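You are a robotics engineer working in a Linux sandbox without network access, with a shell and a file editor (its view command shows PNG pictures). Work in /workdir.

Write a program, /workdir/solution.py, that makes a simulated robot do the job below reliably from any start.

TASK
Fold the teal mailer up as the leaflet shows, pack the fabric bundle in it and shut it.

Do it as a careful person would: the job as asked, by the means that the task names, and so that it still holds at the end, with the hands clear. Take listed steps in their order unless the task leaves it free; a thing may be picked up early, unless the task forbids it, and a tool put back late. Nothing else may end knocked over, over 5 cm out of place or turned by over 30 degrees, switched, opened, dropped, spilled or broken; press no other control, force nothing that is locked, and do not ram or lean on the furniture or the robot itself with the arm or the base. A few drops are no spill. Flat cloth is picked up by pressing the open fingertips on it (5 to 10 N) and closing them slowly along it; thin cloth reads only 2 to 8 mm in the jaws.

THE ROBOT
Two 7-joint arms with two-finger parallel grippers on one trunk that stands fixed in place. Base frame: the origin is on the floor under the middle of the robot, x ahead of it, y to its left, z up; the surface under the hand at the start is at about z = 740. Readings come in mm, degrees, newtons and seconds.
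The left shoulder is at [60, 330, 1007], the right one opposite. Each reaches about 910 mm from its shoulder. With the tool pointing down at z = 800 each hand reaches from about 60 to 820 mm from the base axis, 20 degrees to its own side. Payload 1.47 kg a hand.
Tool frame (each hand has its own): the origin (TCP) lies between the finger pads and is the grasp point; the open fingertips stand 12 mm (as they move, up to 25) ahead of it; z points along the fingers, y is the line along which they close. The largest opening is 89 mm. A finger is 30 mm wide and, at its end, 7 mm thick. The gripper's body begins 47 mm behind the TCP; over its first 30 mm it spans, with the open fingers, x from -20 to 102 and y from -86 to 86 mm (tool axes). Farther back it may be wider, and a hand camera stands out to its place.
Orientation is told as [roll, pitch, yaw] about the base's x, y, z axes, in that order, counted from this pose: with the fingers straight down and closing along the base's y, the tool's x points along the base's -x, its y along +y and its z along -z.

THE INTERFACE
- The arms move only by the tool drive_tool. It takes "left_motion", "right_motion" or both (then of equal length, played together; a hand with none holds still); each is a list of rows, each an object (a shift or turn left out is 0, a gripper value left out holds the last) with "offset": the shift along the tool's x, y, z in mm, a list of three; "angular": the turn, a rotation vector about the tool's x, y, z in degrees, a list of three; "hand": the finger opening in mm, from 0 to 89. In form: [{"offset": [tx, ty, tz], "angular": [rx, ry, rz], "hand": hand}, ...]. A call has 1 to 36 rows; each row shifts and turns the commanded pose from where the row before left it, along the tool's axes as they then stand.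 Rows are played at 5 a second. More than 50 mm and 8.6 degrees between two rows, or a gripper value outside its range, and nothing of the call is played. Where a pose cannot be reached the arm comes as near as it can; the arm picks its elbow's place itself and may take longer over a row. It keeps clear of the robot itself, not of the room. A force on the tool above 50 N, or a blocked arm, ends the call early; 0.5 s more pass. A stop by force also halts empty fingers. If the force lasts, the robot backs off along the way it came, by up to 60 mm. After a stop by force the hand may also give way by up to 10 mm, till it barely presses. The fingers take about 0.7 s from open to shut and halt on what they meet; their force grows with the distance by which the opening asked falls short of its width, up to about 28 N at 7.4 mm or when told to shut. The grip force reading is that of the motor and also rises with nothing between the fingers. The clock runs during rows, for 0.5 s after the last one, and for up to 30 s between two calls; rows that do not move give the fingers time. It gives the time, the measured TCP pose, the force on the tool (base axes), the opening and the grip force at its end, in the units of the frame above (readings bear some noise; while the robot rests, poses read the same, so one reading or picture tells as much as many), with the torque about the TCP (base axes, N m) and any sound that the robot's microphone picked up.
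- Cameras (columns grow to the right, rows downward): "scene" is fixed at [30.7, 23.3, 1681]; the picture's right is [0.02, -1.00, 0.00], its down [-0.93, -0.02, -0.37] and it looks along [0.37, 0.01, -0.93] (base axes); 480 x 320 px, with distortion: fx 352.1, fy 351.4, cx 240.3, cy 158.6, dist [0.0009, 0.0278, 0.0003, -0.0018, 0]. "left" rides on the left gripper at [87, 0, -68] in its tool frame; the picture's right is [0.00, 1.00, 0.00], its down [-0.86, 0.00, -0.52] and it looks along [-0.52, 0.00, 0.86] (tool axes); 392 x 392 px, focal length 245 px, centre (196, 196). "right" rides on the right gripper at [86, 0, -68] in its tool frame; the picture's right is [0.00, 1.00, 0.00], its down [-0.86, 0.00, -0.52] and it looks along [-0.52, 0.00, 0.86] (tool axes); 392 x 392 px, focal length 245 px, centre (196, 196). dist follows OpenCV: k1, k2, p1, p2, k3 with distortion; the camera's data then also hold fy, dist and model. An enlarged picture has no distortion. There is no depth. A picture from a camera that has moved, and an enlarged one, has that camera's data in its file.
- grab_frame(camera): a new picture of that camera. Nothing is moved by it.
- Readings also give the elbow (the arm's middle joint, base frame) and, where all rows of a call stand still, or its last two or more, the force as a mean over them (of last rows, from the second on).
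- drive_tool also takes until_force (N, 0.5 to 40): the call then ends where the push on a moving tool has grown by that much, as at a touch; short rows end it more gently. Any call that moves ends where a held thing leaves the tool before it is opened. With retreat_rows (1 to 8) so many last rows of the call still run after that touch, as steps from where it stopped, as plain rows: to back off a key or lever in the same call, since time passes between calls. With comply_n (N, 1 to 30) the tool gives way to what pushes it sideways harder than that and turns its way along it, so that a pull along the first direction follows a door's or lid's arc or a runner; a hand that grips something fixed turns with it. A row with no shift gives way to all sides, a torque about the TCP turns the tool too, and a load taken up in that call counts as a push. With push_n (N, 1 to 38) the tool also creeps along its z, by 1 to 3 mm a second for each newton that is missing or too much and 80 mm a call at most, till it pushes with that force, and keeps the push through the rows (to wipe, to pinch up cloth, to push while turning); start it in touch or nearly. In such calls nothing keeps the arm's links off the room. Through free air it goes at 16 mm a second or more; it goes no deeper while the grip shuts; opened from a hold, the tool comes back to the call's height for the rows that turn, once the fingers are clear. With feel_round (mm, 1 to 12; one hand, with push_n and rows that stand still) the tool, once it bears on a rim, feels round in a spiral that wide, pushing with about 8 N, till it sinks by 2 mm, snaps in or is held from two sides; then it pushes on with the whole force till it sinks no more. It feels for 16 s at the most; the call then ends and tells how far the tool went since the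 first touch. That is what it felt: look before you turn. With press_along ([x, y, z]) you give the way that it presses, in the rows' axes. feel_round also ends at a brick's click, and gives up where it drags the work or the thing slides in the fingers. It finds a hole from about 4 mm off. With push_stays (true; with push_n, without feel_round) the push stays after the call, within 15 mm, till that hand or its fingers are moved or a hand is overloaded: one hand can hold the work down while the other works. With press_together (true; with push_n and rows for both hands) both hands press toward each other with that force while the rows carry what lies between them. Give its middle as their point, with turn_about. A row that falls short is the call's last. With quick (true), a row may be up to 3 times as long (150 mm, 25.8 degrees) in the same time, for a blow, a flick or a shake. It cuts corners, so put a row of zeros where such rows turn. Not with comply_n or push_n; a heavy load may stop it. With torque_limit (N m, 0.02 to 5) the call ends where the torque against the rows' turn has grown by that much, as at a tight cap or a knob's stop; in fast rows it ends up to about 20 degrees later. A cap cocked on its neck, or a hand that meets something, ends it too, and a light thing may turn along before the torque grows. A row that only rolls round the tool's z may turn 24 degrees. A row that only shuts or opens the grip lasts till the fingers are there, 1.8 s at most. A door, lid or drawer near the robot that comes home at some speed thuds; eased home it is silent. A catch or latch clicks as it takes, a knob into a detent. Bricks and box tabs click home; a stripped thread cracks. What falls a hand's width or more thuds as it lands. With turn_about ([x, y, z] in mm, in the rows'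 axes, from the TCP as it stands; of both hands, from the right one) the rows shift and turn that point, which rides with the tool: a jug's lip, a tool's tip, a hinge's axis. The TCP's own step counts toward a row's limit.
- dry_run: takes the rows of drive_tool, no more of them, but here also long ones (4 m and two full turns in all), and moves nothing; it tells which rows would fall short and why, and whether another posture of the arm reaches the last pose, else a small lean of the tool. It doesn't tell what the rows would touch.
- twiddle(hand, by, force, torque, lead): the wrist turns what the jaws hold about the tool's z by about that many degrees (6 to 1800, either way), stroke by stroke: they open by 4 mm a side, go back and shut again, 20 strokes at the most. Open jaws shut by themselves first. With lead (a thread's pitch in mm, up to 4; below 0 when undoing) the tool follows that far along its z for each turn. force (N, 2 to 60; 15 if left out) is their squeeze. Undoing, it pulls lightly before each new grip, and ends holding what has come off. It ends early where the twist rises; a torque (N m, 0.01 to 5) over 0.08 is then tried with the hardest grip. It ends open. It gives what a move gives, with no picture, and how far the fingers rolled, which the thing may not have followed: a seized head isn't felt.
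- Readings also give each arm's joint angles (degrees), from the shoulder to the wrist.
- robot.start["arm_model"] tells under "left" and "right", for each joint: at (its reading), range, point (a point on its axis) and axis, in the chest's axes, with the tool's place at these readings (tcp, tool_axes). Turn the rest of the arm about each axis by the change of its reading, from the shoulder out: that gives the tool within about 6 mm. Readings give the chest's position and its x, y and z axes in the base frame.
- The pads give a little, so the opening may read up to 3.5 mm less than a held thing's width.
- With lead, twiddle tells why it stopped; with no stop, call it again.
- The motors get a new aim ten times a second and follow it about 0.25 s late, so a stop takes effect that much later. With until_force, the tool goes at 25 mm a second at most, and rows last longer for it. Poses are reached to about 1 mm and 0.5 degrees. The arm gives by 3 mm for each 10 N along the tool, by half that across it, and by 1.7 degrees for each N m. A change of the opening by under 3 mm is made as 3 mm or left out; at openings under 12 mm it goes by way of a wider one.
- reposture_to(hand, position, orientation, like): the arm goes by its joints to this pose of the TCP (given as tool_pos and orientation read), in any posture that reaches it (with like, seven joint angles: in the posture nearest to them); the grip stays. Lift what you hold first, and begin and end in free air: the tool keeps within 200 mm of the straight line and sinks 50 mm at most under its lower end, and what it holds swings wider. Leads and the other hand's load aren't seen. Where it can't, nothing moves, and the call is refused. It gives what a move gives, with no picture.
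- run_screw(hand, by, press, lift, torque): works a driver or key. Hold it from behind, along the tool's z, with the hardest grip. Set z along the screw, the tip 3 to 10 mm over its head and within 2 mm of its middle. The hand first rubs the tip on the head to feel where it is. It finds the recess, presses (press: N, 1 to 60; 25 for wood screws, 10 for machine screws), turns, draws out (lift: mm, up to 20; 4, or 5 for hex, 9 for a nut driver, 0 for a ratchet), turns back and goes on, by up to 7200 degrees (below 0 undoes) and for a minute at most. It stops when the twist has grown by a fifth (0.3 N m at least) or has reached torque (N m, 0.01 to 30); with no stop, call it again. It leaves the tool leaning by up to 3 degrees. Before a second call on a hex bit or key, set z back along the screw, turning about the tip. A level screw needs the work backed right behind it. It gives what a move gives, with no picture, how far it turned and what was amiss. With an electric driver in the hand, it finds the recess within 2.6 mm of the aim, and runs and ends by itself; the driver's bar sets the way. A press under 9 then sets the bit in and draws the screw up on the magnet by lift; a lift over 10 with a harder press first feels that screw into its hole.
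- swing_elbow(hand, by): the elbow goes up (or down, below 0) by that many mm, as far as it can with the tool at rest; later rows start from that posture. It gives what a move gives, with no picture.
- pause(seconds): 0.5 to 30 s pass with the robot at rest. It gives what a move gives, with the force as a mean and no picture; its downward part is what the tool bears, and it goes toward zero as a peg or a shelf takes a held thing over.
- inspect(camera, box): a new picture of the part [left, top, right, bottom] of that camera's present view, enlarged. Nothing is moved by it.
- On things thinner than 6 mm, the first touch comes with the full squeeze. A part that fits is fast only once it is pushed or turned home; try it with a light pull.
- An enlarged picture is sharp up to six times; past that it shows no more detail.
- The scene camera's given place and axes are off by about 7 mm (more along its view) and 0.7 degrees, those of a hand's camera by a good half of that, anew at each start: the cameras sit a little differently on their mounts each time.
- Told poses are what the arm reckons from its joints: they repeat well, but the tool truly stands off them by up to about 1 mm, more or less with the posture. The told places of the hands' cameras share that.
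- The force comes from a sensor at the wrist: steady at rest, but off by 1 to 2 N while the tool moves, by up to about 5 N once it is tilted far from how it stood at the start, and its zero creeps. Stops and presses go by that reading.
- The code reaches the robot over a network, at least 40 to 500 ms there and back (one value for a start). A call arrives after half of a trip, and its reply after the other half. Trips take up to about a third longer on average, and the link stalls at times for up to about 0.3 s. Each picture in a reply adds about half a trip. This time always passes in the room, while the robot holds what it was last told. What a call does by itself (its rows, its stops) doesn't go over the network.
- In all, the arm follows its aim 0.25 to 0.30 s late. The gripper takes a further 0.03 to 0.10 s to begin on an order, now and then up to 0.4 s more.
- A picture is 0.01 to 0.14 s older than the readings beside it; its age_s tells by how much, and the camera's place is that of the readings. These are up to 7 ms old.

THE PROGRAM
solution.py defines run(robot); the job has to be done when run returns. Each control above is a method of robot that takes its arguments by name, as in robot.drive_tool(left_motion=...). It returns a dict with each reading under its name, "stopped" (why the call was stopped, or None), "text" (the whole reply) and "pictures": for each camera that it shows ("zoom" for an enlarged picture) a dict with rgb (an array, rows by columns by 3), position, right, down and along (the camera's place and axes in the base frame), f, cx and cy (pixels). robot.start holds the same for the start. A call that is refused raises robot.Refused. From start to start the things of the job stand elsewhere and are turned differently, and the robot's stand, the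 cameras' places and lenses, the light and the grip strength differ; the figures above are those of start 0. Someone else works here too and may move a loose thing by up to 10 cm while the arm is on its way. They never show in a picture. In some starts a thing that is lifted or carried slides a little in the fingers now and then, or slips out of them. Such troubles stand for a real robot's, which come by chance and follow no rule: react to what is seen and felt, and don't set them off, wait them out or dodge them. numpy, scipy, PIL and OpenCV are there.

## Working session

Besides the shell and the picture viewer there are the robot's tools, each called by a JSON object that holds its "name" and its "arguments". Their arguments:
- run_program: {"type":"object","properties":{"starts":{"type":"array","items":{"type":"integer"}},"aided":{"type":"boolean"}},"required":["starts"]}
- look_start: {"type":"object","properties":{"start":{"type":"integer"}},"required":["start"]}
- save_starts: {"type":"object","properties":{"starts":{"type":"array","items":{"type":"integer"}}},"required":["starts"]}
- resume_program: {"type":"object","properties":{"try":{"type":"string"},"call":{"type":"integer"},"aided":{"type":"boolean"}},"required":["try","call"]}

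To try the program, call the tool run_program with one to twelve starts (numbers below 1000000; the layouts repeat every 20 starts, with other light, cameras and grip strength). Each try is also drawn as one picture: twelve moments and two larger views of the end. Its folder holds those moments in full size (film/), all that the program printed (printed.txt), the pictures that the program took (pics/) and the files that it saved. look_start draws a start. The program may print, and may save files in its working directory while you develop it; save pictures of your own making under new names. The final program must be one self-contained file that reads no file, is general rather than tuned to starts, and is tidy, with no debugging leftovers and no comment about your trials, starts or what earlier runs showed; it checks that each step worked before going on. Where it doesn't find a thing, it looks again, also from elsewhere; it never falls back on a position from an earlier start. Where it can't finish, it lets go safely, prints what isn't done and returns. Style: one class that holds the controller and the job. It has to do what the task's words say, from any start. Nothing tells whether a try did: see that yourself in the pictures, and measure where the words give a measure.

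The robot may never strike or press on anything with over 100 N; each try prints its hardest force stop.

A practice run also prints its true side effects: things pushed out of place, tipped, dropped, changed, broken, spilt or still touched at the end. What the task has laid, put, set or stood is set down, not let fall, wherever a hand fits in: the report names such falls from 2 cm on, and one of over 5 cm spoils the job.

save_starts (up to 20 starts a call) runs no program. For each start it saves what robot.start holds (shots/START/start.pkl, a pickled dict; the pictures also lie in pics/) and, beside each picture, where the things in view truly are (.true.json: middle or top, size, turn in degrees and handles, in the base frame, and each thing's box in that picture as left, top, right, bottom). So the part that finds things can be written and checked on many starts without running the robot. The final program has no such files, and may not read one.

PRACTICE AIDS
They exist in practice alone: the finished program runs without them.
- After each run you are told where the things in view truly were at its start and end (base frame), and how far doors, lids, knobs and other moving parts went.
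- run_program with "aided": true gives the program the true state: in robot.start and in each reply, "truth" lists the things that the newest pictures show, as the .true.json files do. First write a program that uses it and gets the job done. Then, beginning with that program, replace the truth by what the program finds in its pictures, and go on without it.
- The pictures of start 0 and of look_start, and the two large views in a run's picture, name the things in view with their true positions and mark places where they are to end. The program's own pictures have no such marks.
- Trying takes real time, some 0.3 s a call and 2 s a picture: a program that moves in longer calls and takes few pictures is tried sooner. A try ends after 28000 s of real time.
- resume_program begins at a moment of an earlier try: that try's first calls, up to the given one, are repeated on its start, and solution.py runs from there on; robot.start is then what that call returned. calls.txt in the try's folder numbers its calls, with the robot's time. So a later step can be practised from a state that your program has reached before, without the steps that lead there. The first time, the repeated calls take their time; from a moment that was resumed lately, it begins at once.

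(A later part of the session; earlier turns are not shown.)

```bash
cd /workdir; cat job/e_steps.py
```

```text
    # Making room

    def working_place(self):
        """Where the blank should lie so that a finger can stand on the table before its front edge."""
        return np.array([max(self.table_edge + 122, 312), 0, 0])

    def blank_in_place(self):
        off = self.place - self.working_place()
        return -5 < off[0] < 18 and abs(off[1]) < 25 and abs(wrapped(off[2])) < 4

    def slide_places(self, goal):
        """The places that the blank passes on its way to the goal."""
        way = goal - self.place
        way[2] = wrapped(way[2])
        count = int(max(np.linalg.norm(way[:2]) / 10, abs(way[2]) / 3)) + 2
        return [self.place + way * step / count for step in range(count + 1)]

    def room_round(self, spot):
        """How far a spot on the table is from all that the blank and the hands at work on it will sweep."""
        goal = self.working_place()
        fingers = [(u, v, 0) for u in (-100, 100) for v in (-175, 175)]
        swept = [carried(frame_at(*place), np.vstack([EDGES.point, fingers])) for place in self.slide_places(goal)]
        hands = carried(frame_at(*self.box_place()), [(u, v, 0) for u in (-100, -30, 40) for v in range(-340, 341, 20)])
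        return np.linalg.norm(np.vstack(swept + [hands])[:, :2] - spot[:2], axis=1).min()

    def bundle_out_of_the_way(self):
        return self.room_round(self.find_bundle()) > 72

    def park_bundle(self):
        """Sets the bundle down to the right, clear of the folding."""
        spot = max((np.array([520, y]) for y in (-255, -280, -305)), key=lambda spot: min(82, self.room_round(spot)))
        self.take_bundle()
        held = moved(self.aimed(self.hand), z=12, rows=2)
        over = moved(held, *(spot * (1, -1) - held.pose[:2, 3]), rows=10)
        self.move([held, over], carrying=True)
        self.move([moved(over, z=-13, rows=3)], until_force=5, carrying=True)
        self.move([Step(None, 80, 3), Step(moved(over, z=60).pose, None, 3)])

    def place_blank(self):
        """Cages the blank by a finger in each of two opposite corners of its outline and slides it along."""
        goal = self.working_place()
        goal[0] += np.clip(goal[0] - self.place[0], 0, 8)  # The blank lags behind the fingers.
        yaw = wrapped(self.place[2])
        half_turn = 180 * np.sign(yaw) * (abs(yaw) > 110)
        if half_turn:
            goal[2] = np.clip(-half_turn, -100, 100) + half_turn
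        frames = [frame_at(x, y, turned - half_turn) for x, y, turned in self.slide_places(goal)]
        end = 1 if yaw > half_turn else -1

        def corners(frame, out, z, rows=1):
            steps = [tip_at((k * (70 + out), 152 + out, 0), tool(180, 5.5, 90), 60, y=-30) for k in (end, -end)]
            return [Step(shift(z=height - TABLE) @ frame @ step.pose, 60, rows)
                    for step, height in zip((steps[0], mirrored(steps[1])), np.broadcast_to(z, 2))]

        def play(*pairs):
            self.move([pair[0] for pair in pairs] + [REST], [pair[1] for pair in pairs] + [REST], touching=True)

        self.work_with('left', frame_at(0, 0))
        self.fly(*corners(frames[0], 10, 14))
        play(corners(frames[0], 10, 4, 3), corners(frames[0], 10, -1.5, 4))
        for hand in SIGN:
            self.push(hand, -Z, 4.5, 3.0)
        depth = [self.aimed(hand).pose[2, 3] - step.pose[2, 3] for hand, step in zip(SIGN, corners(frames[0], 10, 0))]
        play(corners(frames[0], 0, depth, 4), *[corners(frame, 0, depth) for frame in frames[1:]])
        play(corners(frames[-1], 8, 1, 2))
        self.place = goal

    # Front and back walls

    def overbend(self, flap, x, goal):
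        """Presses a flap on until the fingertip shows that it has reached the goal; card springs back a long way."""
        for _ in range(8):
            tip = self.fingertip(self.hand, x) - flap.hinge
            radius = np.hypot(tip @ flap.out, tip @ flap.inward)
            angle = np.degrees(np.arctan2(tip @ flap.inward, tip @ flap.out) + HALF_CARD / radius)
            if angle > goal - 1 or np.linalg.norm(self.force(self.hand)) > 32:
                return
            self.nudge(self.hand, -flap_axes(flap, angle)[1] * min(4, 1 + 1.2 * radius * np.radians(goal - angle)))

    def seat_on_edge(self, finger, edge, way, force, stiffness):
        """Stands a finger on the table before an edge and pushes on the edge; gives the table's height as felt.

        finger(distance, z, rows) is the step for the finger at a distance from the mailer's middle.
        """
        self.move([finger(edge + 7, 8, 3), finger(edge + 7, 3, 3), finger(edge + 7, -2, 5), REST], touching=True)
        self.push(self.hand, -Z, 3, 3.2)
        z = self.aimed(self.hand).pose[2, 3] - finger(0, 0).pose[2, 3]
        if not -7 < z < 1.5:
            raise RuntimeError('the finger does not stand on the table')
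        self.move([finger(edge, z + 0.3, 2), finger(edge - force / stiffness, z + 0.5, 3), REST])
        self.push(self.hand, way, force, stiffness)
        return z

    def raise_front_wall(self):
        """Lifts floor and front wall by their edge, so that a finger gets under the wall and can fold it."""
        if not self.blank_in_place():
            self.place_blank()
            self.survey()
        self.work_with('left')
        wall = Flap(np.array([-54, 0, HALF_CARD]), -U, Z, 47)
        floor = Flap(np.array([54, 0, HALF_CARD]), -U, Z, 155)

        def upright(distance, z, rows=1):
            return tip_at((-distance, 0, z), tool(0, 2), WIDE, x=-15, rows=rows)

        def leaning(u, z, rows=1):
            return tip_at((u, 0, z), tool(0, 26, 180), WIDE, x=-15, rows=rows)

        def lifting(angle, radius):
            return tip_at(flap_point(floor, angle, radius, HALF_CARD - z), tool(0, 2), WIDE, x=-15)

        on_back_wall, on_floor = (tip_at((u, 0, 0), tool(180, 25), WIDE, x=15) for u in (78, 0))
        self.fly(upright(108, 25), moved(on_back_wall, z=25))
        self.hold_down(on_back_wall, 20)
        z = self.seat_on_edge(upright, 101, U, 9, 1.8)
        radius = 54 - carried(self.aimed(self.hand).pose, (-15, 0, tip_reach(WIDE)))[0]
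        self.move([lifting(angle, radius) for angle in (*np.arange(1.5, 16, 1.5), *range(17, 36, 2))] + [REST])
        self.move([lifting(angle, radius) for angle in range(32, 19, -3)]
                  + [lifting(17, radius + 3), lifting(14, radius + 6), lifting(13, radius + 9), lifting(13, 162), REST,
                     leaning(-112, 25), leaning(-104, 15.5), leaning(-90, 15.5, 3), REST])
        self.move(other=self.holder_off() + [moved(on_floor, z=25)])
        self.holder = on_floor
        self.move([Step(rows=3), leaning(-84, 18, 3), leaning(-80, 21, 3), REST],
                  [moved(on_floor, z=15), moved(on_floor, z=3, rows=4),
                   Step(moved(on_floor, z=3).pose @ shift(z=7), WIDE, 3), REST])
        self.even_out(18)
        self.move([laid_on(wall, angle, 34, tool(0, 26, 180), WIDE, x=-15)
                   for angle in (*range(54, 97, 6), *range(85, 34, -10))] + [leaning(-105, 45, 2)])
        self.move(other=self.holder_off())

    def crease_front_wall(self):
        """Bends the front wall nearly flat onto the floor, from where it springs back to upright."""
        self.work_with('left')
        wall = Flap(np.array([-54, 0, HALF_CARD]), -U, Z, 47)
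        holder = tip_at((35, 0, 0), tool(180, 25), WIDE, x=15)

        def folding(angle):
            attitude = tool(0, np.interp(angle, (90, 150), (26, 5)), 180)
            return laid_on(wall, angle, np.interp(angle, (30, 60, 90, 140), (41, 34, 34, 40)), attitude, WIDE, x=-15)

        way = [folding(angle) for angle in range(30, 151, 6) if angle > self.angles['front wall'] - 14]
        self.fly(moved(way[0], u=-22, z=4), moved(holder, z=25))
        self.hold_down(holder, 18)
        self.move([way[0]._replace(rows=3)] + way[1:] + [folding(157)._replace(rows=2), REST])
        self.overbend(wall, -15, 160)
        self.move([folding(160)._replace(rows=3)] + [folding(angle) for angle in range(150, 74, -10)]
                  + [moved(folding(80), u=-15, z=35)])
        self.move(other=self.holder_off())

    def near_place(self):
        """As near to the robot as the table and the arms allow, which leaves the most room behind the lid."""
        return max(self.table_edge + 76, 292)

    def draw_near(self):
        """Hooks two fingers behind the front wall and draws the mailer toward the robot."""
        goal = self.near_place()
        self.work_with('right', frame_at(self.place[0], self.place[1]))

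        def finger(u, rows=1):
            return tip_at((u, 0, 14), tool(180, 20), WIDE, x=-15, rows=rows)

        self.helper_aside()
        self.fly(finger(-36))
        self.move([finger(goal - self.place[0] - 52.5, int(self.place[0] - goal) // 6 + 3), REST,
                   finger(goal - self.place[0] - 40, 2)])
        self.place = np.array([goal, self.place[1], 0])

    def fold_back_wall(self):
        """Lifts the lid's far edge, which the first fold has left in the air, and bends it all over the floor."""
        self.work_with('left')
        back = Flap(np.array([54, -10, HALF_CARD]), U, Z, 194)
        holder = tip_at((0, -182, 0), tool(90, 25, -90), WIDE, x=15)

        def folding(angle):
            if angle < 76:
                return tip_at(flap_point(back, angle, 190) + 24 * tool(0, 8)[:3, 2], tool(0, 8), WIDE, x=15)
            attitude = tool(0, np.interp(angle, (105, 128, 140, 155), (8, 18, 18, 10)))
            return laid_on(back, angle, np.interp(angle, (128, 138), (168, 40)), attitude, WIDE, x=15)

        now = max(9.0, self.angles['back wall'] - 1)
        angles = [angle for angle in (*range(12, 73, 4), *range(80, 126, 5), *range(128, 139), 144, 150) if angle > now]
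        self.fly(moved(folding(now), u=15, z=45), moved(holder, z=25))
        self.hold_down(holder, 18)
        if self.move([moved(folding(now), u=15, rows=4)], until_force=6):
            raise RuntimeError('there is no room for the finger behind the lid')
        self.move([moved(folding(now), u=3, rows=3)] + [folding(angle) for angle in angles]
                  + [folding(157)._replace(rows=2), REST])
        self.overbend(back, 15, 160)
        self.move([folding(160)._replace(rows=3)]
                  + [folding(angle) for angle in (150, 140, 136, 134, 132, 130, 128, *range(120, 79, -8))]
                  + [moved(folding(80), u=40, z=60)])
        self.move(other=self.holder_off())

    # Ears and side walls

    def side_holder(self):
        """Where the helper pins the floor while a side is folded."""
        return tip_at((-17, -40, 0), tool(-10, 10, -125), 0)

    def fold_ears(self, side):
        """Sweeps each ear round with the shut jaws, to well past square."""
        self.work_with(side)

        def sweep(end):
            up = np.array([end * cos(87), 0, sin(87)])
            ear = Flap(np.array([54 * end, 99.8, HALF_CARD]) + 16 * up, V, np.array([-end * up[2], 0, end * up[0]]), 52)
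            way = []
            for angle in range(-54, 163, 8):
                if end > 0:
                    attitude = tool(270, np.interp(angle, (100, 160), (28, 32)),
                                    np.interp(angle, (-54, -20, 15, 100), (50, 75, 90, 165)))
                else:
                    attitude = tool(270, np.interp(angle, (20, 100), (0, 10)), 110)
                step = laid_on(ear, angle, 38 + 9 * cos(angle), attitude, 0, height=24)
                way.append(moved(step, z=(20 if end > 0 else 17) - carried(step.pose, (0, 0, tip_reach(0)))[2]))
            return way

        back, front = sweep(1), sweep(-1)
        self.fly(moved(back[0], 15, 25, 30), moved(self.side_holder(), z=25))
        self.hold_down(self.side_holder(), 18)
        self.move([moved(back[0], u=8)] + back + [Step(rows=4)] + back[-2:-10:-2] + [moved(back[-10], -10, 15, 45)])
        self.move([moved(front[0], z=55), front[0]._replace(rows=3)] + front + [Step(rows=4)] + front[-2:-10:-2]
                  + [moved(front[-10], v=10, z=60), moved(front[-10], v=60, z=100)])
        self.move(other=self.holder_off())

    def box_place(self):
        """Far enough out for the arms to work at the mailer's sides."""
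        return np.array([max(self.table_edge + 80, 365), 0, 0])

    def square_walls(self):
        """Presses front and back wall upright, which lowers the ears, and carries the mailer out between them."""
        self.work_with('left', frame_at(0, 0))

        def clamp(place, u, z=36, rows=1):
            steps = tip_at((-u, 0, z), tool(0, 20, 180), WIDE, x=-15), tip_at((u, 0, z), tool(180, 34), WIDE, x=-15)
            return [Step(shift(z=-TABLE) @ frame_at(*place) @ step.pose, WIDE, rows) for step in steps]

        # The hands come and go on a slant, which keeps the rear one between the lid and the leaflet.
        self.fly(*clamp(self.place, 112, 210))
        way = [clamp(self.place, 72, 60, 5), clamp(self.place, 64, rows=3), clamp(self.place, 52, rows=5)]
        way += [clamp(place, 52) for place in self.slide_places(self.box_place())]
        way += [clamp(self.box_place(), *spot) for spot in ((64, 36, 4), (72, 60), (112, 210))]
        self.move(*zip(*way))
        self.place = self.box_place()

    def box_in_place(self):
        upright = min(self.angles['front wall'], self.angles['back wall']) > 78
        return upright and np.linalg.norm((self.place - self.box_place())[:2]) < 30

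    def raise_side_wall(self, side):
        """Lifts the inner wall by its edge until it stays ajar, then gets under the outer wall and stands it up."""
        self.work_with(side)
        inner = Flap(np.array([0, 152, HALF_CARD]), V, Z, 50)
        outer = Flap(np.array([0, 103.2, HALF_CARD]), V, Z, 50)

        def finger(v, z, rows=1, lean=-2):
            return tip_at((-12, v, z), tool(270, lean, 90), 0, x=-15, rows=rows)

        def lifting(angle, radius):
            return finger(*flap_point(inner, angle, radius, HALF_CARD - z)[1:],
                          lean=np.interp(angle, (10, 50), (-2, 10)))

        def standing_up(angle):
            return finger(*flap_point(outer, angle, np.interp(angle, (12, 24, 60), (58, 55, 37)))[1:],
                          lean=np.interp(angle, (50, 100), (24, 8)))

        self.fly(finger(211, 25), moved(self.side_holder(), z=25))
        self.hold_down(self.side_holder(), 23)
        z = 0.0
        if sum(self.angles[f'{side} {part}'] for part in SIDE_WALL) < 15:
            z = self.seat_on_edge(finger, 204, -V, 8, 1.4)
            radius = carried(self.aimed(self.hand).pose, (-15, 0, tip_reach(0)))[1] - 152
            for first, last, force in ((3, 15, 8.3), (18, 27, 8.3), (30, 36, 8.3), (39, 54, 7.5)):
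                self.move([lifting(angle, radius) for angle in range(first, last + 1, 3)] + [REST])
                radius += np.clip((np.linalg.norm(self.force(self.hand)) - force) / 1.5, -1.5, 1.5)
            self.move([lifting(angle, radius + slack) for angle, slack in ((46, 1), (38, 3), (30, 6), (24, 12))])
        self.move([finger(211, 14, 2), finger(210, z + 2, 4), finger(201, z + 2.5, 3), finger(198, z + 9, 2, 4),
                   finger(194, 14, 2, 12), finger(186, 16, 2, 18), finger(171, 13, 3, 24), REST])
        self.move([standing_up(angle) for angle in (*range(12, 55, 6), *range(62, 93, 6))] + [Step(rows=3)]
                  + [standing_up(angle) for angle in range(80, 39, -10)] + [finger(185, 45, 3, 15)])
        self.move(other=self.holder_off())

    def roll_side_wall(self, side):
        """One finger rolls the inner wall over the ears while the other backs the outer wall; a press seats it."""
        self.work_with(side)
        way = []
        for angle in range(70, 241, 10):
            outer = np.interp(angle, (70, 150), (42, 90))
            top = outer + min(angle - outer - 10, 98)
            hinge = np.array([-10, 103.2 + 47 * cos(outer) + 6.8 * cos(top), 1.5 + 47 * sin(outer) + 6.8 * sin(top)])
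            lean = np.interp(angle, (180, 230), (20, 0))
            attitude = tool(lean * np.interp(angle, (90, 150), (1.2, 0.8)), lean, 90)
            for grip in range(54, 5, -1):
                step = laid_on(Flap(hinge, V, Z, 50), angle, np.interp(angle, (90, 180, 240), (26, 40, 42)), attitude,
                               grip, y=-grip / 2, fingers=(-1,))
                if outer < 90 or carried(step.pose, finger_points(grip, (1,)))[:, 1].min() < 105.5:
                    break
            way.append(step)
        for grip, v, z in ((26, 93, 11), (22, 95, 13), (18, 97, 15), (14, 99, 17), (10, 100.5, 19), (6, 101, 20)):
            way.append(tip_at((-10, v, z), tool(0), grip))

        def on_top(z, rows=1):
            return tip_at((-12, 99, z), tool(0), 0, rows=rows)

        self.fly(moved(way[0], v=15), moved(self.side_holder(), z=25))
        self.hold_down(self.side_holder(), 18)
        clicks = self.clicks
        self.move(way[:10] + [Step(rows=2)] + [step._replace(rows=2) for step in way[10:]] + [Step(rows=3)])
        self.move([moved(way[-1], z=-14, rows=8), REST])
        self.move([Step(None, 30, 3), Step(moved(way[-1], z=50).pose), on_top(60, 4)])
        self.move([on_top(42, 4), REST])
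        for force in (24, 33):
            if self.clicks == clicks:
                self.push(self.hand, -Z, force, 2.3)
        self.move([on_top(55, 3), on_top(90)])
        self.move(other=self.holder_off())

    # Tuck and wings

    def lid_holder(self):
        """Where the helper pins the floor while the lid's flaps are folded."""
        return tip_at((-16, 0, 0), tool(0, 12, 180), 0)

    def lid_slope(self):
        """The angle by which the lid stands open."""
        return 180 - self.angles['back wall'] - self.angles['lid']

    def on_lid(self, step):
        """A step that is written for an upright lid, moved to the lid as it stands."""
        tilt = turn(V, 90 - self.angles['back wall'], (54, 0, HALF_CARD)) @ turn(V, -self.angles['lid'], (54, 0, 48.5))
        return step._replace(pose=tilt @ step.pose)

    def fold_tuck(self):
        """Pinches the tuck from the side and rolls the wrist about its crease."""
        self.work_with('right')

        def pinch(v, grip, bend=0, rows=1):
            step = tip_at((54, v, 178), tool(270, 90, 90), 0)
            return self.on_lid(Step(turn(V, -bend, (54, 0, 153.2)) @ step.pose, grip, rows))

        self.fly(Step(shift(55, 200, 210) @ tool(270, 45, 90), 70), moved(self.lid_holder(), -20, 0, 60))
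        self.hold_down(self.lid_holder(), 18)
        start = np.clip(self.angles['tuck'], 0, 50)
        self.move([pinch(130, 70, start), pinch(64, 70, start, 4), pinch(64, 0, start, 5)])
        if not 1 < self.opening(self.hand) < 8:
            raise RuntimeError('the tuck is not in the jaws')
        self.move([pinch(64, 0, bend) for bend in range(5, 101, 5) if bend > start] + [Step(rows=4)]
                  + [pinch(64, 0, bend) for bend in range(95, 54, -10)] + [pinch(64, 30, 55, 3), pinch(150, 30, 55, 3)])
        self.move([Step(shift(40, 190, 230) @ tool(270, 45, 90))], self.holder_off(-20, 60))

    def fold_wing(self, side):
        """Sweeps a wing round with the shut jaws, then squeezes it flat on the lid so that it stays square."""
        self.work_with(side)
        wing, attitude = Flap(np.array([54, 92, 100]), V, -U, 40), tool(270, 60, 90)
        sweep = [self.on_lid(laid_on(wing, angle, np.interp(angle, (60, 100), (31, 27)), attitude, 0, x=-15))
                 for angle in range(-20, 126, 9)]
        squeeze = []
        for angle in range(50, 171, 10):
            turned = turn(Z, -np.interp(angle, (70, 120), (15, 0))) @ attitude
            for grip in range(50, 5, -1):
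                step = laid_on(wing, angle, 27, turned, grip, x=-15, y=-grip / 2, fingers=(-1,))
                if carried(step.pose, (-15, grip / 2, tip_reach(grip)))[0] < np.interp(angle, (90, 140), (63, 57.5)):
                    break
            squeeze.append(self.on_lid(step))
        first_pass = self.angles[f'{side} wing'] < 55
        self.fly(moved(sweep[0] if first_pass else squeeze[0], v=60, z=30), moved(self.lid_holder(), -20, 0, 60))
        self.hold_down(self.lid_holder(), 18)
        if first_pass:
            self.move([sweep[0]._replace(rows=3)] + sweep[1:] + [Step(rows=4)] + sweep[-3:8:-2]
                      + [moved(sweep[9], v=20, rows=2)])
        self.move([moved(squeeze[0], v=15, rows=4), REST] + squeeze + [Step(rows=6)] + squeeze[-2:2:-1]
                  + [moved(squeeze[3], v=55, rows=3)])
        self.move(other=self.holder_off(-20, 60))

    def lean_lid_back(self):
        """Pushes the lid back by its tuck until it stays leaning, which makes room for the hand with the bundle."""
        self.work_with('left')

        def finger(u, v, z, rows=1):
            return tip_at((u, v, z), tool(270, 60, 90), 0, rows=rows)

        way = [Step(turn(V, angle, (54, 0, 48.5)) @ finger(11, 58, 172).pose) for angle in range(0, 49, 6)]
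        self.fly(finger(0, 135, 185), moved(self.lid_holder(), -20, 0, 60))
        self.hold_down(self.lid_holder(), 18)
        self.move([finger(0, 58, 172, 4)] + way + [Step(rows=4)] + way[-2:1:-1] + [finger(20, 150, 200)])
        self.move(other=self.holder_off(-20, 60))

    # Packing and shutting

    def take_bundle(self):
        """Grips the bundle across its middle with the right hand, looking again whenever it is not there."""
        found = self.find_bundle()
        for _ in range(5):
            self.work_with('right', frame_at(0, 0))
            self.helper_aside()
            self.fly(self.over_bundle(found, 110), height=250 if self.aimed(self.hand).pose[2, 3] > 200 else 110)
            found = self.spot_bundle(self.look(self.hand))
            if found is not None:
                self.move([self.over_bundle(found, 44, 3)])
                if not self.move([self.over_bundle(found, 12, 3)], until_force=6) and self.grip_bundle():
                    return
                self.move([Step(None, WIDE, 2), moved(self.aimed(self.hand), z=100, rows=4)])
                found = self.spot_bundle(self.look(self.hand))
            if found is None:
                self.look_round()
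                found = self.find_bundle()
        raise RuntimeError('the bundle could not be gripped')

    def over_bundle(self, found, z, rows=1):
        attitude = tool(15 + (-found[2] - 15) % 180)
        return tip_at((found[0], -found[1], z), attitude, BUNDLE_WIDTH, rows=rows)._replace(grip=80)

    def grip_bundle(self):
        """Shuts the jaws if the bundle lies well between them; tells whether they hold it."""
        found = self.spot_bundle(self.look(self.hand))
        if found is None:
            return False
        along, across, _ = carried(np.linalg.inv(self.measured(self.hand)), (*found[:2], TABLE))
        if abs(along) > 12 or abs(across) > 9:
            return False
        self.move([Step(None, 36, 4)])
        return abs(self.opening(self.hand) - BUNDLE_WIDTH) < 6

    def bundle_packed(self):
        """Whether the bundle lies lengthwise on the mailer's floor, with room left for the wings and the tuck."""
        for view in self.views:
            found = self.spot_bundle(view, 2 * HALF_CARD)
            if found is not None:
                u, v, _ = carried(np.linalg.inv(frame_at(*self.place)), (*found[:2], TABLE))
                return abs(u) < 20 and abs(v) < 35 and abs(wrapped(found[2] - self.place[2], 0) % 180 - 90) < 20
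        return False

    def pack_bundle(self):
        """Carries the bundle low, lifts it over the right wall in front of the wing and sets it down inside."""
        self.take_bundle()
        self.work_with('right')

        def underside_at(u, v, z, rows=1):
            return Step(tip_at((u, v, z + 12), tool(90, 3, 180), BUNDLE_WIDTH).pose, None, rows)

        held = moved(self.aimed(self.hand), z=14, rows=2)
        self.move([held, underside_at(held.pose[0, 3], max(230, held.pose[1, 3]), 14, 4), underside_at(-24, 200, 14, 4),
                   underside_at(-24, 190, 66, 3), underside_at(-24, 62, 66, 4), underside_at(-12, 35, 66),
                   underside_at(-6, 0, 63), underside_at(-3, 0, 55, 2), underside_at(-1, 0, 18, 4)], carrying=True)
        self.move([underside_at(-1, 0, 2, 3)], until_force=4, carrying=True)
        self.move([Step(None, 59, 3), underside_at(-3, 0, 50, 4), underside_at(-30, 0, 110)])

    def bend_tuck(self):
        """Presses down on the tuck's edge, which brings the lid upright and bends the tuck past square."""
        self.work_with('right')
        slope, bend = self.lid_slope(), self.angles['tuck']
        way = [laid_on(tuck_on(slope - drop), max(bent, bend), 41.9, tool(180, max(15 - drop, -10)), WIDE)
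               for drop, bent in ((0, 0), (2, 47), (4, 55), (7, 63), (10, 71), (16, 86), (21, 99), (26, 111))]
        self.helper_aside()
        self.fly(moved(way[0], z=14))
        self.move([step._replace(rows=2) for step in way] + [Step(rows=2)] + way[-2:2:-1] + [moved(way[3], z=14)])

    def lower_lid(self):
        """Swings the lid down with the fingertips flat on its far crease; a push from above leaves the box in place."""
        self.work_with('right')

        def on_crease(slope, rows=2):
            return tip_at(tuck_on(slope).hinge + (-10, 0, 2), tool(180), WIDE, rows=rows)

        slope = self.lid_slope()
        self.helper_aside()
        self.fly(moved(on_crease(slope), z=32))
        self.move([moved(on_crease(slope), z=20, rows=2)] + [on_crease(low, 3) for low in np.linspace(slope - 7, 12, 9)]
                  + [REST] + [on_crease(low, 1) for low in range(20, 61, 10)])

    def shut_lid(self):
        """Nips the tuck round past square, lowers the lid so that the tuck slips inside, and presses it home.

        The front fingertip bears on the tuck and the rear one on the lid; the helper backs the mailer from behind.
        """
        self.work_with('left')

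        def nip(slope, bend, deeper=0.0):
            lean = np.interp(slope, (25, 60), (17, 8))
            point = flap_point(tuck_on(slope), bend, np.interp(bend, (70, 110), (28, 23)))
            along, outer = flap_axes(LID, 180 - slope)
            grip = min(60, ((LID.hinge - point) @ outer + 4) / (np.array([cos(lean), 0, sin(lean)]) @ outer))
            return tip_at(point - deeper * along, tool(270, lean, 180), grip, y=-grip / 2, rows=2)

        def pressing(slope, lean, grip, z=0.0, rows=1):
            point = flap_point(LID, 180 - slope, 58) + (2, 0, z)
            return tip_at(point, tool(270, lean, 180), grip, y=grip / 2, rows=rows)

        def backing(u, z=35, rows=1):
            return tip_at((u, 0, z), tool(180, 26), WIDE, x=-15, rows=rows)

        def shortfall(slope, bend):
            """The arms and the mailer give way, so the tuck's bend is judged by the distance between the two hands."""
            felt_hinge = np.array([self.fingertip(self.helper, x=-15)[0] - 2, 0, LID.hinge[2]])
            felt = self.fingertip(self.hand, y=-self.opening(self.hand) / 2) - felt_hinge
            return np.linalg.norm(felt[::2]) - np.linalg.norm(flap_point(tuck_on(slope), bend, 23) - LID.hinge)

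        slope, bend = self.lid_slope(), self.angles['tuck']
        self.fly(moved(nip(slope, bend), z=12), backing(90, 170), height=200)
        self.move(other=[backing(68, 60, 4), backing(65, rows=2), backing(56.5, rows=3)])
        self.move([nip(slope, bend), nip(slope / 2 + 11, bend + 4), nip(22, bend + 8)])
        deeper = 2.0
        for states in (((25, 78), (27, 85), (29, 92), (30, 105)), ((30, 118),), ((27, 118), (24, 118)),
                       ((21, 118), (18, 114), (15, 111))):
            self.move([nip(*state, deeper) for state in states] + [REST])
            deeper += np.clip(shortfall(*states[-1]), -2, 5)
        self.move([pressing(15, 13, 52), pressing(14, 8, 62), pressing(12, 4, 76)]
                  + [pressing(low, 0, WIDE) for low in (10, 7, 4, 2, 0)] + [pressing(0, 0, WIDE, -4, 2), REST])
        self.push(self.hand, -Z, 15, 2.4)
        self.move([pressing(0, 0, WIDE, 3, 3), pressing(0, 0, WIDE, 25, 3)], [backing(65, rows=3), backing(68, 60, 3)])
```

```bash
cd /workdir; cat job/f_job.py job/z_run.py job/b_motion.py; cat dev/b3.py
```

```text
    # The job

    def steps(self):
        """The job in the leaflet's order: what is to be done, how, the angles that it should leave, and its test."""
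        def past(angle, *creases):
            return lambda: min(self.angles[name] for name in creases) > angle

        def ears(end, angle):
            return {f'{side} {end} ear': angle for side in SIGN}

        upright = {'front wall': 88, 'back wall': 91}
        yield 'clear the bundle out of the way', self.park_bundle, {}, self.bundle_out_of_the_way
        yield 'lay the blank in front of the robot', self.place_blank, {}, self.blank_in_place
        yield 'raise the front wall', self.raise_front_wall, {'back wall': 10, 'front wall': 36}, past(28, 'front wall')
        yield ('crease the front wall', self.crease_front_wall, {'floor': 10, 'front wall': 88, **ears('front', -34)},
               past(80, 'front wall'))
        yield 'draw the mailer near', self.draw_near, {}, lambda: self.place[0] < self.near_place() + 10
        yield ('fold the back wall', self.fold_back_wall, {'floor': 0, 'back wall': 92, **ears('back', -34)},
               past(83, 'back wall'))
        yield 'carry the mailer out', self.square_walls, upright, self.box_in_place
        for side in ('right', 'left'):
            folded = {f'{side} back ear': 82, f'{side} front ear': 82}
            yield (f'fold the {side} ears', partial(self.fold_ears, side),
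                   {**folded, 'front wall': 81, 'back wall': 84}, past(68, *folded))
        for side in ('left', 'right'):
            wall = [f'{side} {part}' for part in SIDE_WALL]
            yield (f'raise the {side} wall', partial(self.raise_side_wall, side),
                   {**dict(zip(wall, (43, 11, 10))), 'back wall': 87}, past(25, wall[0]))
            if side == 'left':
                yield 'square the walls', self.square_walls, upright, self.box_in_place
            yield (f'roll the {side} wall in', partial(self.roll_side_wall, side),
                   dict.fromkeys(wall + [f'{side} back ear', f'{side} front ear'], 89), past(72, *wall))
        yield 'fold the tuck', self.fold_tuck, {'tuck': 50}, past(36, 'tuck')
        for side in ('right', 'left'):
            yield f'fold the {side} wing', partial(self.fold_wing, side), {f'{side} wing': 89}, past(77, f'{side} wing')
        yield 'lean the lid back', self.lean_lid_back, {'lid': -18, 'tuck': 38}, lambda: self.lid_slope() > 102
        yield 'pack the bundle', self.pack_bundle, {}, self.bundle_packed
        yield 'bend the tuck again', self.bend_tuck, {'back wall': 91, 'lid': 0, 'tuck': 54}, past(44, 'tuck')
        yield 'lower the lid', self.lower_lid, {'lid': 42, 'tuck': 53}, lambda: self.lid_slope() < 65
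        yield 'shut the lid', self.shut_lid, {'back wall': 91, 'lid': 91, 'tuck': 88}, lambda: self.lid_slope() < 6

    def carry_out(self, name, action, hoped, done):
        """Does a step until a fresh look shows that it worked; one that folds nothing is left out if not needed."""
        if not hoped and done():
            return
        for _ in range(4):
            try:
                action()
            except (RuntimeError, self.robot.Refused) as trouble:
                print(f'Trouble while trying to {name}: {trouble}')
                self.let_go()
            self.survey(hoped)
            if done():
                return
        raise RuntimeError('four tries did not do it')

    def run(self):
        name = 'find the mailer'
        try:
            self.find_blank()
            for name, *step in self.steps():
                self.carry_out(name, *step)
            print('The mailer is folded, packed and shut.')
        except (RuntimeError, self.robot.Refused) as trouble:
            self.let_go()
            print(f'Not done: {name}, and all that follows it ({trouble}).')
def run(robot):
    MailerJob(robot).run()
class MailerJob:
    """The two-arm controller, its eyes and the steps of the job. A step that goes wrong raises RuntimeError."""

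    def __init__(self, robot):
        self.robot = robot
        self.reading = dict(robot.start)
        self.aim = {hand: self.measured(hand) for hand in SIGN}
        self.mounts = {camera: np.zeros(len(MOUNT_SPREAD)) for camera in ('left', 'right', 'scene')}
        self.place = None
        self.angles = dict.fromkeys(PANELS, 0.0)
        self.views = []
        self.table_edge = None
        self.clicks = 0
        self.holder = None
        self.hand, self.helper, self.flip, self.frame = 'left', 'right', np.eye(4), frame_at(0, 0)

    # Moving the hands

    def work_with(self, hand, frame=None):
        """Chooses the working hand and the frame, by default the mailer's, that the next steps are given in."""
        self.hand, self.helper = hand, 'right' if hand == 'left' else 'left'
        self.flip = np.eye(4) if hand == 'left' else MIRROR
        self.frame = (frame_at(*self.place) if frame is None else frame) @ self.flip

    def measured(self, hand):
        pose = shift(*self.reading[f'{hand}_tool_pos'])
        pose[:3, :3] = Rotation.from_euler('xyz', self.reading[f'{hand}_orientation'], degrees=True).as_matrix()
        return pose @ POINTING_DOWN

    def in_base(self, pose):
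        return self.frame @ pose @ self.flip

    def in_frame(self, pose):
        return np.linalg.inv(self.frame) @ pose @ self.flip

    def aimed(self, hand):
        return Step(self.in_frame(self.aim[hand]))

    def opening(self, hand):
        return self.reading[f'{hand}_opening']

    def force(self, hand):
        return np.array(self.reading[f'{hand}_force']) @ self.frame[:3, :3]

    def fingertip(self, hand, x=0.0, y=0.0):
        return carried(self.in_frame(self.measured(hand)), (x, y, tip_reach(self.opening(hand))))

    def note(self, reply):
        self.reading.update(reply)
        self.clicks += sum(line.count('click') for line in reply['text'].splitlines() if line.startswith('heard'))
        return reply

    def settle(self):
        """Takes the poses that the hands have as the commanded ones."""
        self.aim = {hand: self.measured(hand) for hand in SIGN}

    @staticmethod
    def between(start, goal, rows):
        """The poses, one for each row, that lead from start to goal."""
        way = goal[:3, 3] - start[:3, 3]
        spin = Rotation.from_matrix(start[:3, :3].T @ goal[:3, :3]).as_rotvec(degrees=True)
        rows = max(rows, int(np.ceil(max(np.linalg.norm(way) / 45, np.linalg.norm(spin) / 8.3))))
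        return [shift(*way * row / rows) @ start @ turn(spin, row / rows) for row in range(1, rows + 1)]

    def plan(self, hand, way):
        """A way of steps as rows of base pose and grip."""
        rows = [(self.aim[hand], None)]
        for step in way:
            goal = rows[-1][0] if step.pose is None else self.in_base(step.pose)
            rows += [(pose, step.grip) for pose in self.between(rows[-1][0], goal, step.rows)]
        return rows[1:]

    def motion(self, hand, plan):
        """Planned rows in the form that drive_tool takes; the hand's aim moves on to the last of them."""
        rows = []
        for pose, grip in plan:
            change = np.linalg.inv(self.aim[hand]) @ pose
            self.aim[hand] = pose
            rows.append({'offset': change[:3, 3].tolist(),
                         'angular': Rotation.from_matrix(change[:3, :3]).as_rotvec(degrees=True).tolist()})
            if grip is not None:
                rows[-1]['hand'] = float(grip)
        return rows

    def move(self, way=(), other=(), until_force=None, carrying=False, touching=False):
        """Plays the working hand's way and the helper's together; tells whether until_force ended it."""
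        plans = {hand: self.plan(hand, steps) for hand, steps in ((self.hand, way), (self.helper, other)) if steps}
        options = {'until_force': until_force} if until_force else {}
        resumed = 0
        while plans and all(plans.values()):
            length = max(map(len, plans.values()))
            plans = {hand: plan + plan[-1:] * (length - len(plan)) for hand, plan in plans.items()}
            motions = {f'{hand}_motion': self.motion(hand, plan[:36]) for hand, plan in plans.items()}
            reply = self.note(self.robot.drive_tool(**motions, **options))
            if 'out of reach' in reply['text']:
                self.settle()
                raise RuntimeError('a pose is out of reach')
            if not reply['stopped']:
                plans = {hand: plan[36:] for hand, plan in plans.items()}
                continue
            wanted = {hand: plans.get(hand, [(self.aim[hand], None)] * length) for hand in SIGN}
            self.settle()
            slid_out = 'held thing' in reply['stopped'] and not carrying
            on_holder = f'({self.helper} hand)' in reply['stopped'] and not other
            jolted = 'passed its limit' in reply['stopped'] and (touching or on_holder)
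            if (slid_out or jolted) and resumed < 5:
                # Card that slides out of the jaws and the brief jolt of a touch are part of folding, so carry on.
                resumed += 1
                found = re.search(r'row (\d+)', reply['stopped'])
                row = min(int(found.group(1)) - 1, length - 1) if found else 0
                plans = {hand: [(pose, plan[row][1]) for pose in self.between(self.aim[hand], plan[row][0], 3)]
                         + plan[row + 1:] for hand, plan in wanted.items()}
            elif until_force and 'held thing' not in reply['stopped']:
                return True
            else:
                raise RuntimeError(reply['stopped'])
        return False

    def nudge(self, hand, by):
        steps = [moved(self.aimed(hand), *by, rows=2), REST]
        self.move(*((steps, ()) if hand == self.hand else ((), steps)), touching=True)

    def push(self, hand, way, force, stiffness):
        """Steps along way until the hand pushes with that force."""
        felt = []
        for _ in range(7):
            felt.append(-self.force(hand) @ way)
            if abs(force - felt[-1]) < max(1.4, 0.15 * force):
                return
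            self.nudge(hand, way * np.clip((force - felt[-1]) / stiffness, -4, 4))
        if max(felt) < force / 2:
            raise RuntimeError('the fingers meet nothing to push on')

    def deeper(self, force):
        """The shift that adds this much to the helper's press; the arm gives way forward as well as up."""
        inward = unit((SHOULDER * (1, SIGN[self.helper], 1) - self.aim[self.helper][:3, 3]) * (1, 1, 0))
        return (0.45 * inward @ self.frame[:3, :3] - Z) * force / 2.5

    def hold_down(self, holder, force):
        """The helper pins the mailer to the table; holder is its step with the fingertips at the table's height."""
        self.holder = holder
        self.move(other=[moved(holder, z=11, rows=3), moved(holder, z=6, rows=3),
                         moved(holder, *(3 * Z + self.deeper(0.8 * force)), rows=7), REST], touching=True)
        self.even_out(force)

    def even_out(self, force):
        """Makes the helper press straight down, so that the mailer has no pull to the side."""
        for _ in range(4):
            felt = self.force(self.helper)
            sideways = felt * (1, 1, 0)
            if abs(felt[2] - force) < 0.12 * force and np.linalg.norm(sideways) < 0.15 * force:
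                return
            self.nudge(self.helper, self.deeper(np.clip(force - felt[2], -10, 10)) + sideways / 3)
        if self.force(self.helper)[2] < force / 2:
            raise RuntimeError('the mailer is not held down')

    def holder_off(self, u=0, z=25):
        """The steps that take the helper off the mailer."""
        grip = min(WIDE, self.holder.grip + 8)
        return [moved(self.holder, z=3, rows=3)._replace(grip=grip), Step(moved(self.holder, u, 0, z).pose, None, 2)]

    def helper_aside(self):
        self.move(other=[moved(self.aimed(self.helper), v=-280 - self.aimed(self.helper).pose[1, 3])])

    def own_yaw(self, hand, pose):
        """A hand's yaw counted as for the left hand; at 325 the wrist meets its stop."""
        return wrapped(SIGN[hand] * np.degrees(np.arctan2(-pose[0, 1], pose[1, 1])), -35)

    def reposture(self, hand, position, own_yaw):
        """Turns a hand by the arm's joints, which also brings the elbow back to its usual place."""
        for further in (0, 20, 40, 60, 80):
            try:
                self.note(self.robot.reposture_to(
                    hand=hand, position=(position + further * np.array([1, SIGN[hand] / 2, 0])).tolist(),
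                    orientation=[0, 0, float(wrapped(SIGN[hand] * own_yaw))],
                    like=[18, -10, 0, 130, 0, 60, float(own_yaw) - 162]))
            except self.robot.Refused:
                continue
            self.settle()
            return
        raise RuntimeError(f'the {hand} hand finds no way to turn')

    def fly(self, step=None, other=None, height=250):
        """Takes free hands over everything on the table and down to these steps."""
        goals = {hand: goal for hand, goal in ((self.hand, step), (self.helper, other)) if goal}
        yaws = {hand: self.own_yaw(hand, self.in_base(goal.pose)) for hand, goal in goals.items()}
        turning = {hand: shift(330, SIGN[hand] * 210, TABLE + 290) for hand in goals
                   if abs(yaws[hand] - self.own_yaw(hand, self.aim[hand])) > 100}
        ways = {hand: [self.lifted(self.aimed(hand), height)] for hand in goals}
        if turning:
            for hand, spot in turning.items():
                ways[hand].append(Step(self.in_frame(spot @ tool(SIGN[hand] * self.own_yaw(hand, self.aim[hand])))))
            self.move(ways.get(self.hand, ()), ways.get(self.helper, ()))
            for hand, spot in turning.items():
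                self.reposture(hand, spot[:3, 3], yaws[hand])
            ways = {hand: [] for hand in goals}
        for hand, goal in goals.items():
            ways[hand] += [self.lifted(goal, height), self.lifted(goal, min(height, goal.pose[2, 3] + 20)), goal]
        self.move(ways.get(self.hand, ()), ways.get(self.helper, ()))
        self.settle()

    @staticmethod
    def lifted(step, height):
        return moved(step, z=max(0.0, height - step.pose[2, 3]))

    def let_go(self):
        """Opens the jaws a little and draws both hands back along their fingers, the working hand first."""
        self.settle()
        for hand in (self.hand, self.helper):
            pose = self.aimed(hand).pose
            steps = [Step(None, min(WIDE, self.opening(hand) + 14), 2), Step(pose @ shift(z=-80), None, 6)]
            try:
                if pose[2, 3] < 230:
                    self.move(*((steps, ()) if hand == self.hand else ((), steps)))
            except RuntimeError as trouble:
                print(f'The {hand} hand did not come free: {trouble}')

"b3.py PATTERN PART/N [names]: re-measures recorded surveys; 'neg' = pictures of the survey before"
exec(open('/workdir/dev/bench.py').read())
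k,n=map(int,sys.argv[2].split('/')); WANT=tuple(sys.argv[3:]) or ('',)
def one(state,taken,name,truth,tag):
    J=B(state,taken); J.table_edge=J.table_edge; st=[s for s in J.steps() if s[0]==name][0]
    try: J.survey(st[2]); ok=bool(st[3]()) if st[2] else None
    except RuntimeError: ok='lost'
    est=J.angles; J2=B(state,taken); J2.angles={**est,**truth[1]}; J2.place=truth[0] if truth[0] is not None else J.place
    want=bool([s for s in J2.steps() if s[0]==name][0][3]()) if st[2] else None
    err={AB[c]:round(est[c]-a) for c,a in truth[1].items() if abs(est[c]-a)>6 and (c in st[2] or c in('lid','tuck','back wall','front wall'))}
    print('BAD' if ok!=want else 'ok ',tag,name[:20].replace(' ','_'),ok,f'{J.match():.2f}',J.unexplained(est),np.round(np.abs(J.place-J2.place).max(),1),f"L{est['lid']-truth[1].get('lid',np.nan):+.0f} T{est['tuck']-truth[1].get('tuck',np.nan):+.0f}",err or '',flush=True)
for i,(run,SS) in enumerate(surveys(sys.argv[1])):
    if i%n!=k: continue
    for prev,S in zip(SS,SS[1:]):
        if not S['name'].startswith(WANT) or S['name'].startswith(('clear','pack')): continue
        r=run[:3]+'_'+run[9:]
        one(S['before'],S['taken'],S['name'],S['truth'],'pos '+r)
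        if S['creases'] and prev['name']!=S['name']: one(prev['after'],prev['taken'],S['name'],prev['truth'],'neg '+r)
```

```bash
cd /workdir; cat /tmp/b3_a0.txt /tmp/b3_a1.txt | wc -l; grep -h -v '^ok' /tmp/b3_a0.txt /tmp/b3_a1.txt | head; grep -h '{' /tmp/b3_a0.txt /tmp/b3_a1.txt | cut -c1-140 | head -40; ls runs 2>/dev/null | tail -5; ls | head -30
```

```text
202
ok  pos 064_42 lean_the_lid_back True 0.85 7 1.9 L+5 T-8 {'T': -8}
ok  pos 064_44 shut_the_lid True 0.98 0 0.7 L-1 T-20 {'T': -20}
ok  neg 065_48 bend_the_tuck_again False 0.89 0 1.3 L+6 T-6 {'L': 6}
ok  pos 065_53 shut_the_lid True 0.97 0 1.4 L-2 T-21 {'T': -21}
067_start110
067_start111
067_start112
067_start113
067_start116
__pycache__
a.png
all.png
b.png
dev
job
lg.sh
lgs.sh
mk.sh
pics
runs
shots
show.sh
solution.py
start0
sv.sh
```

```bash
sleep 240; cd /workdir; cat /tmp/bash_jobs.1000/a7ece7d07b67/rc; cat /tmp/bash_jobs.1000/a7ece7d07b67/stdout; cat /tmp/b3_a0.txt /tmp/b3_a1.txt | wc -l
```

```text
0
220 cases
-- off by >6
 pos 064_42 lean_the_lid_back True 0.85 7 1.9 L+5 T-8 {'T': -8}
 pos 064_44 shut_the_lid True 0.98 0 0.7 L-1 T-20 {'T': -20}
 pos 066_75 shut_the_lid True 0.97 0 0.9 L-1 T-21 {'T': -21}
 neg 065_48 bend_the_tuck_again False 0.89 0 1.3 L+6 T-6 {'L': 6}
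 pos 065_53 shut_the_lid True 0.97 0 1.4 L-2 T-21 {'T': -21}
220
```

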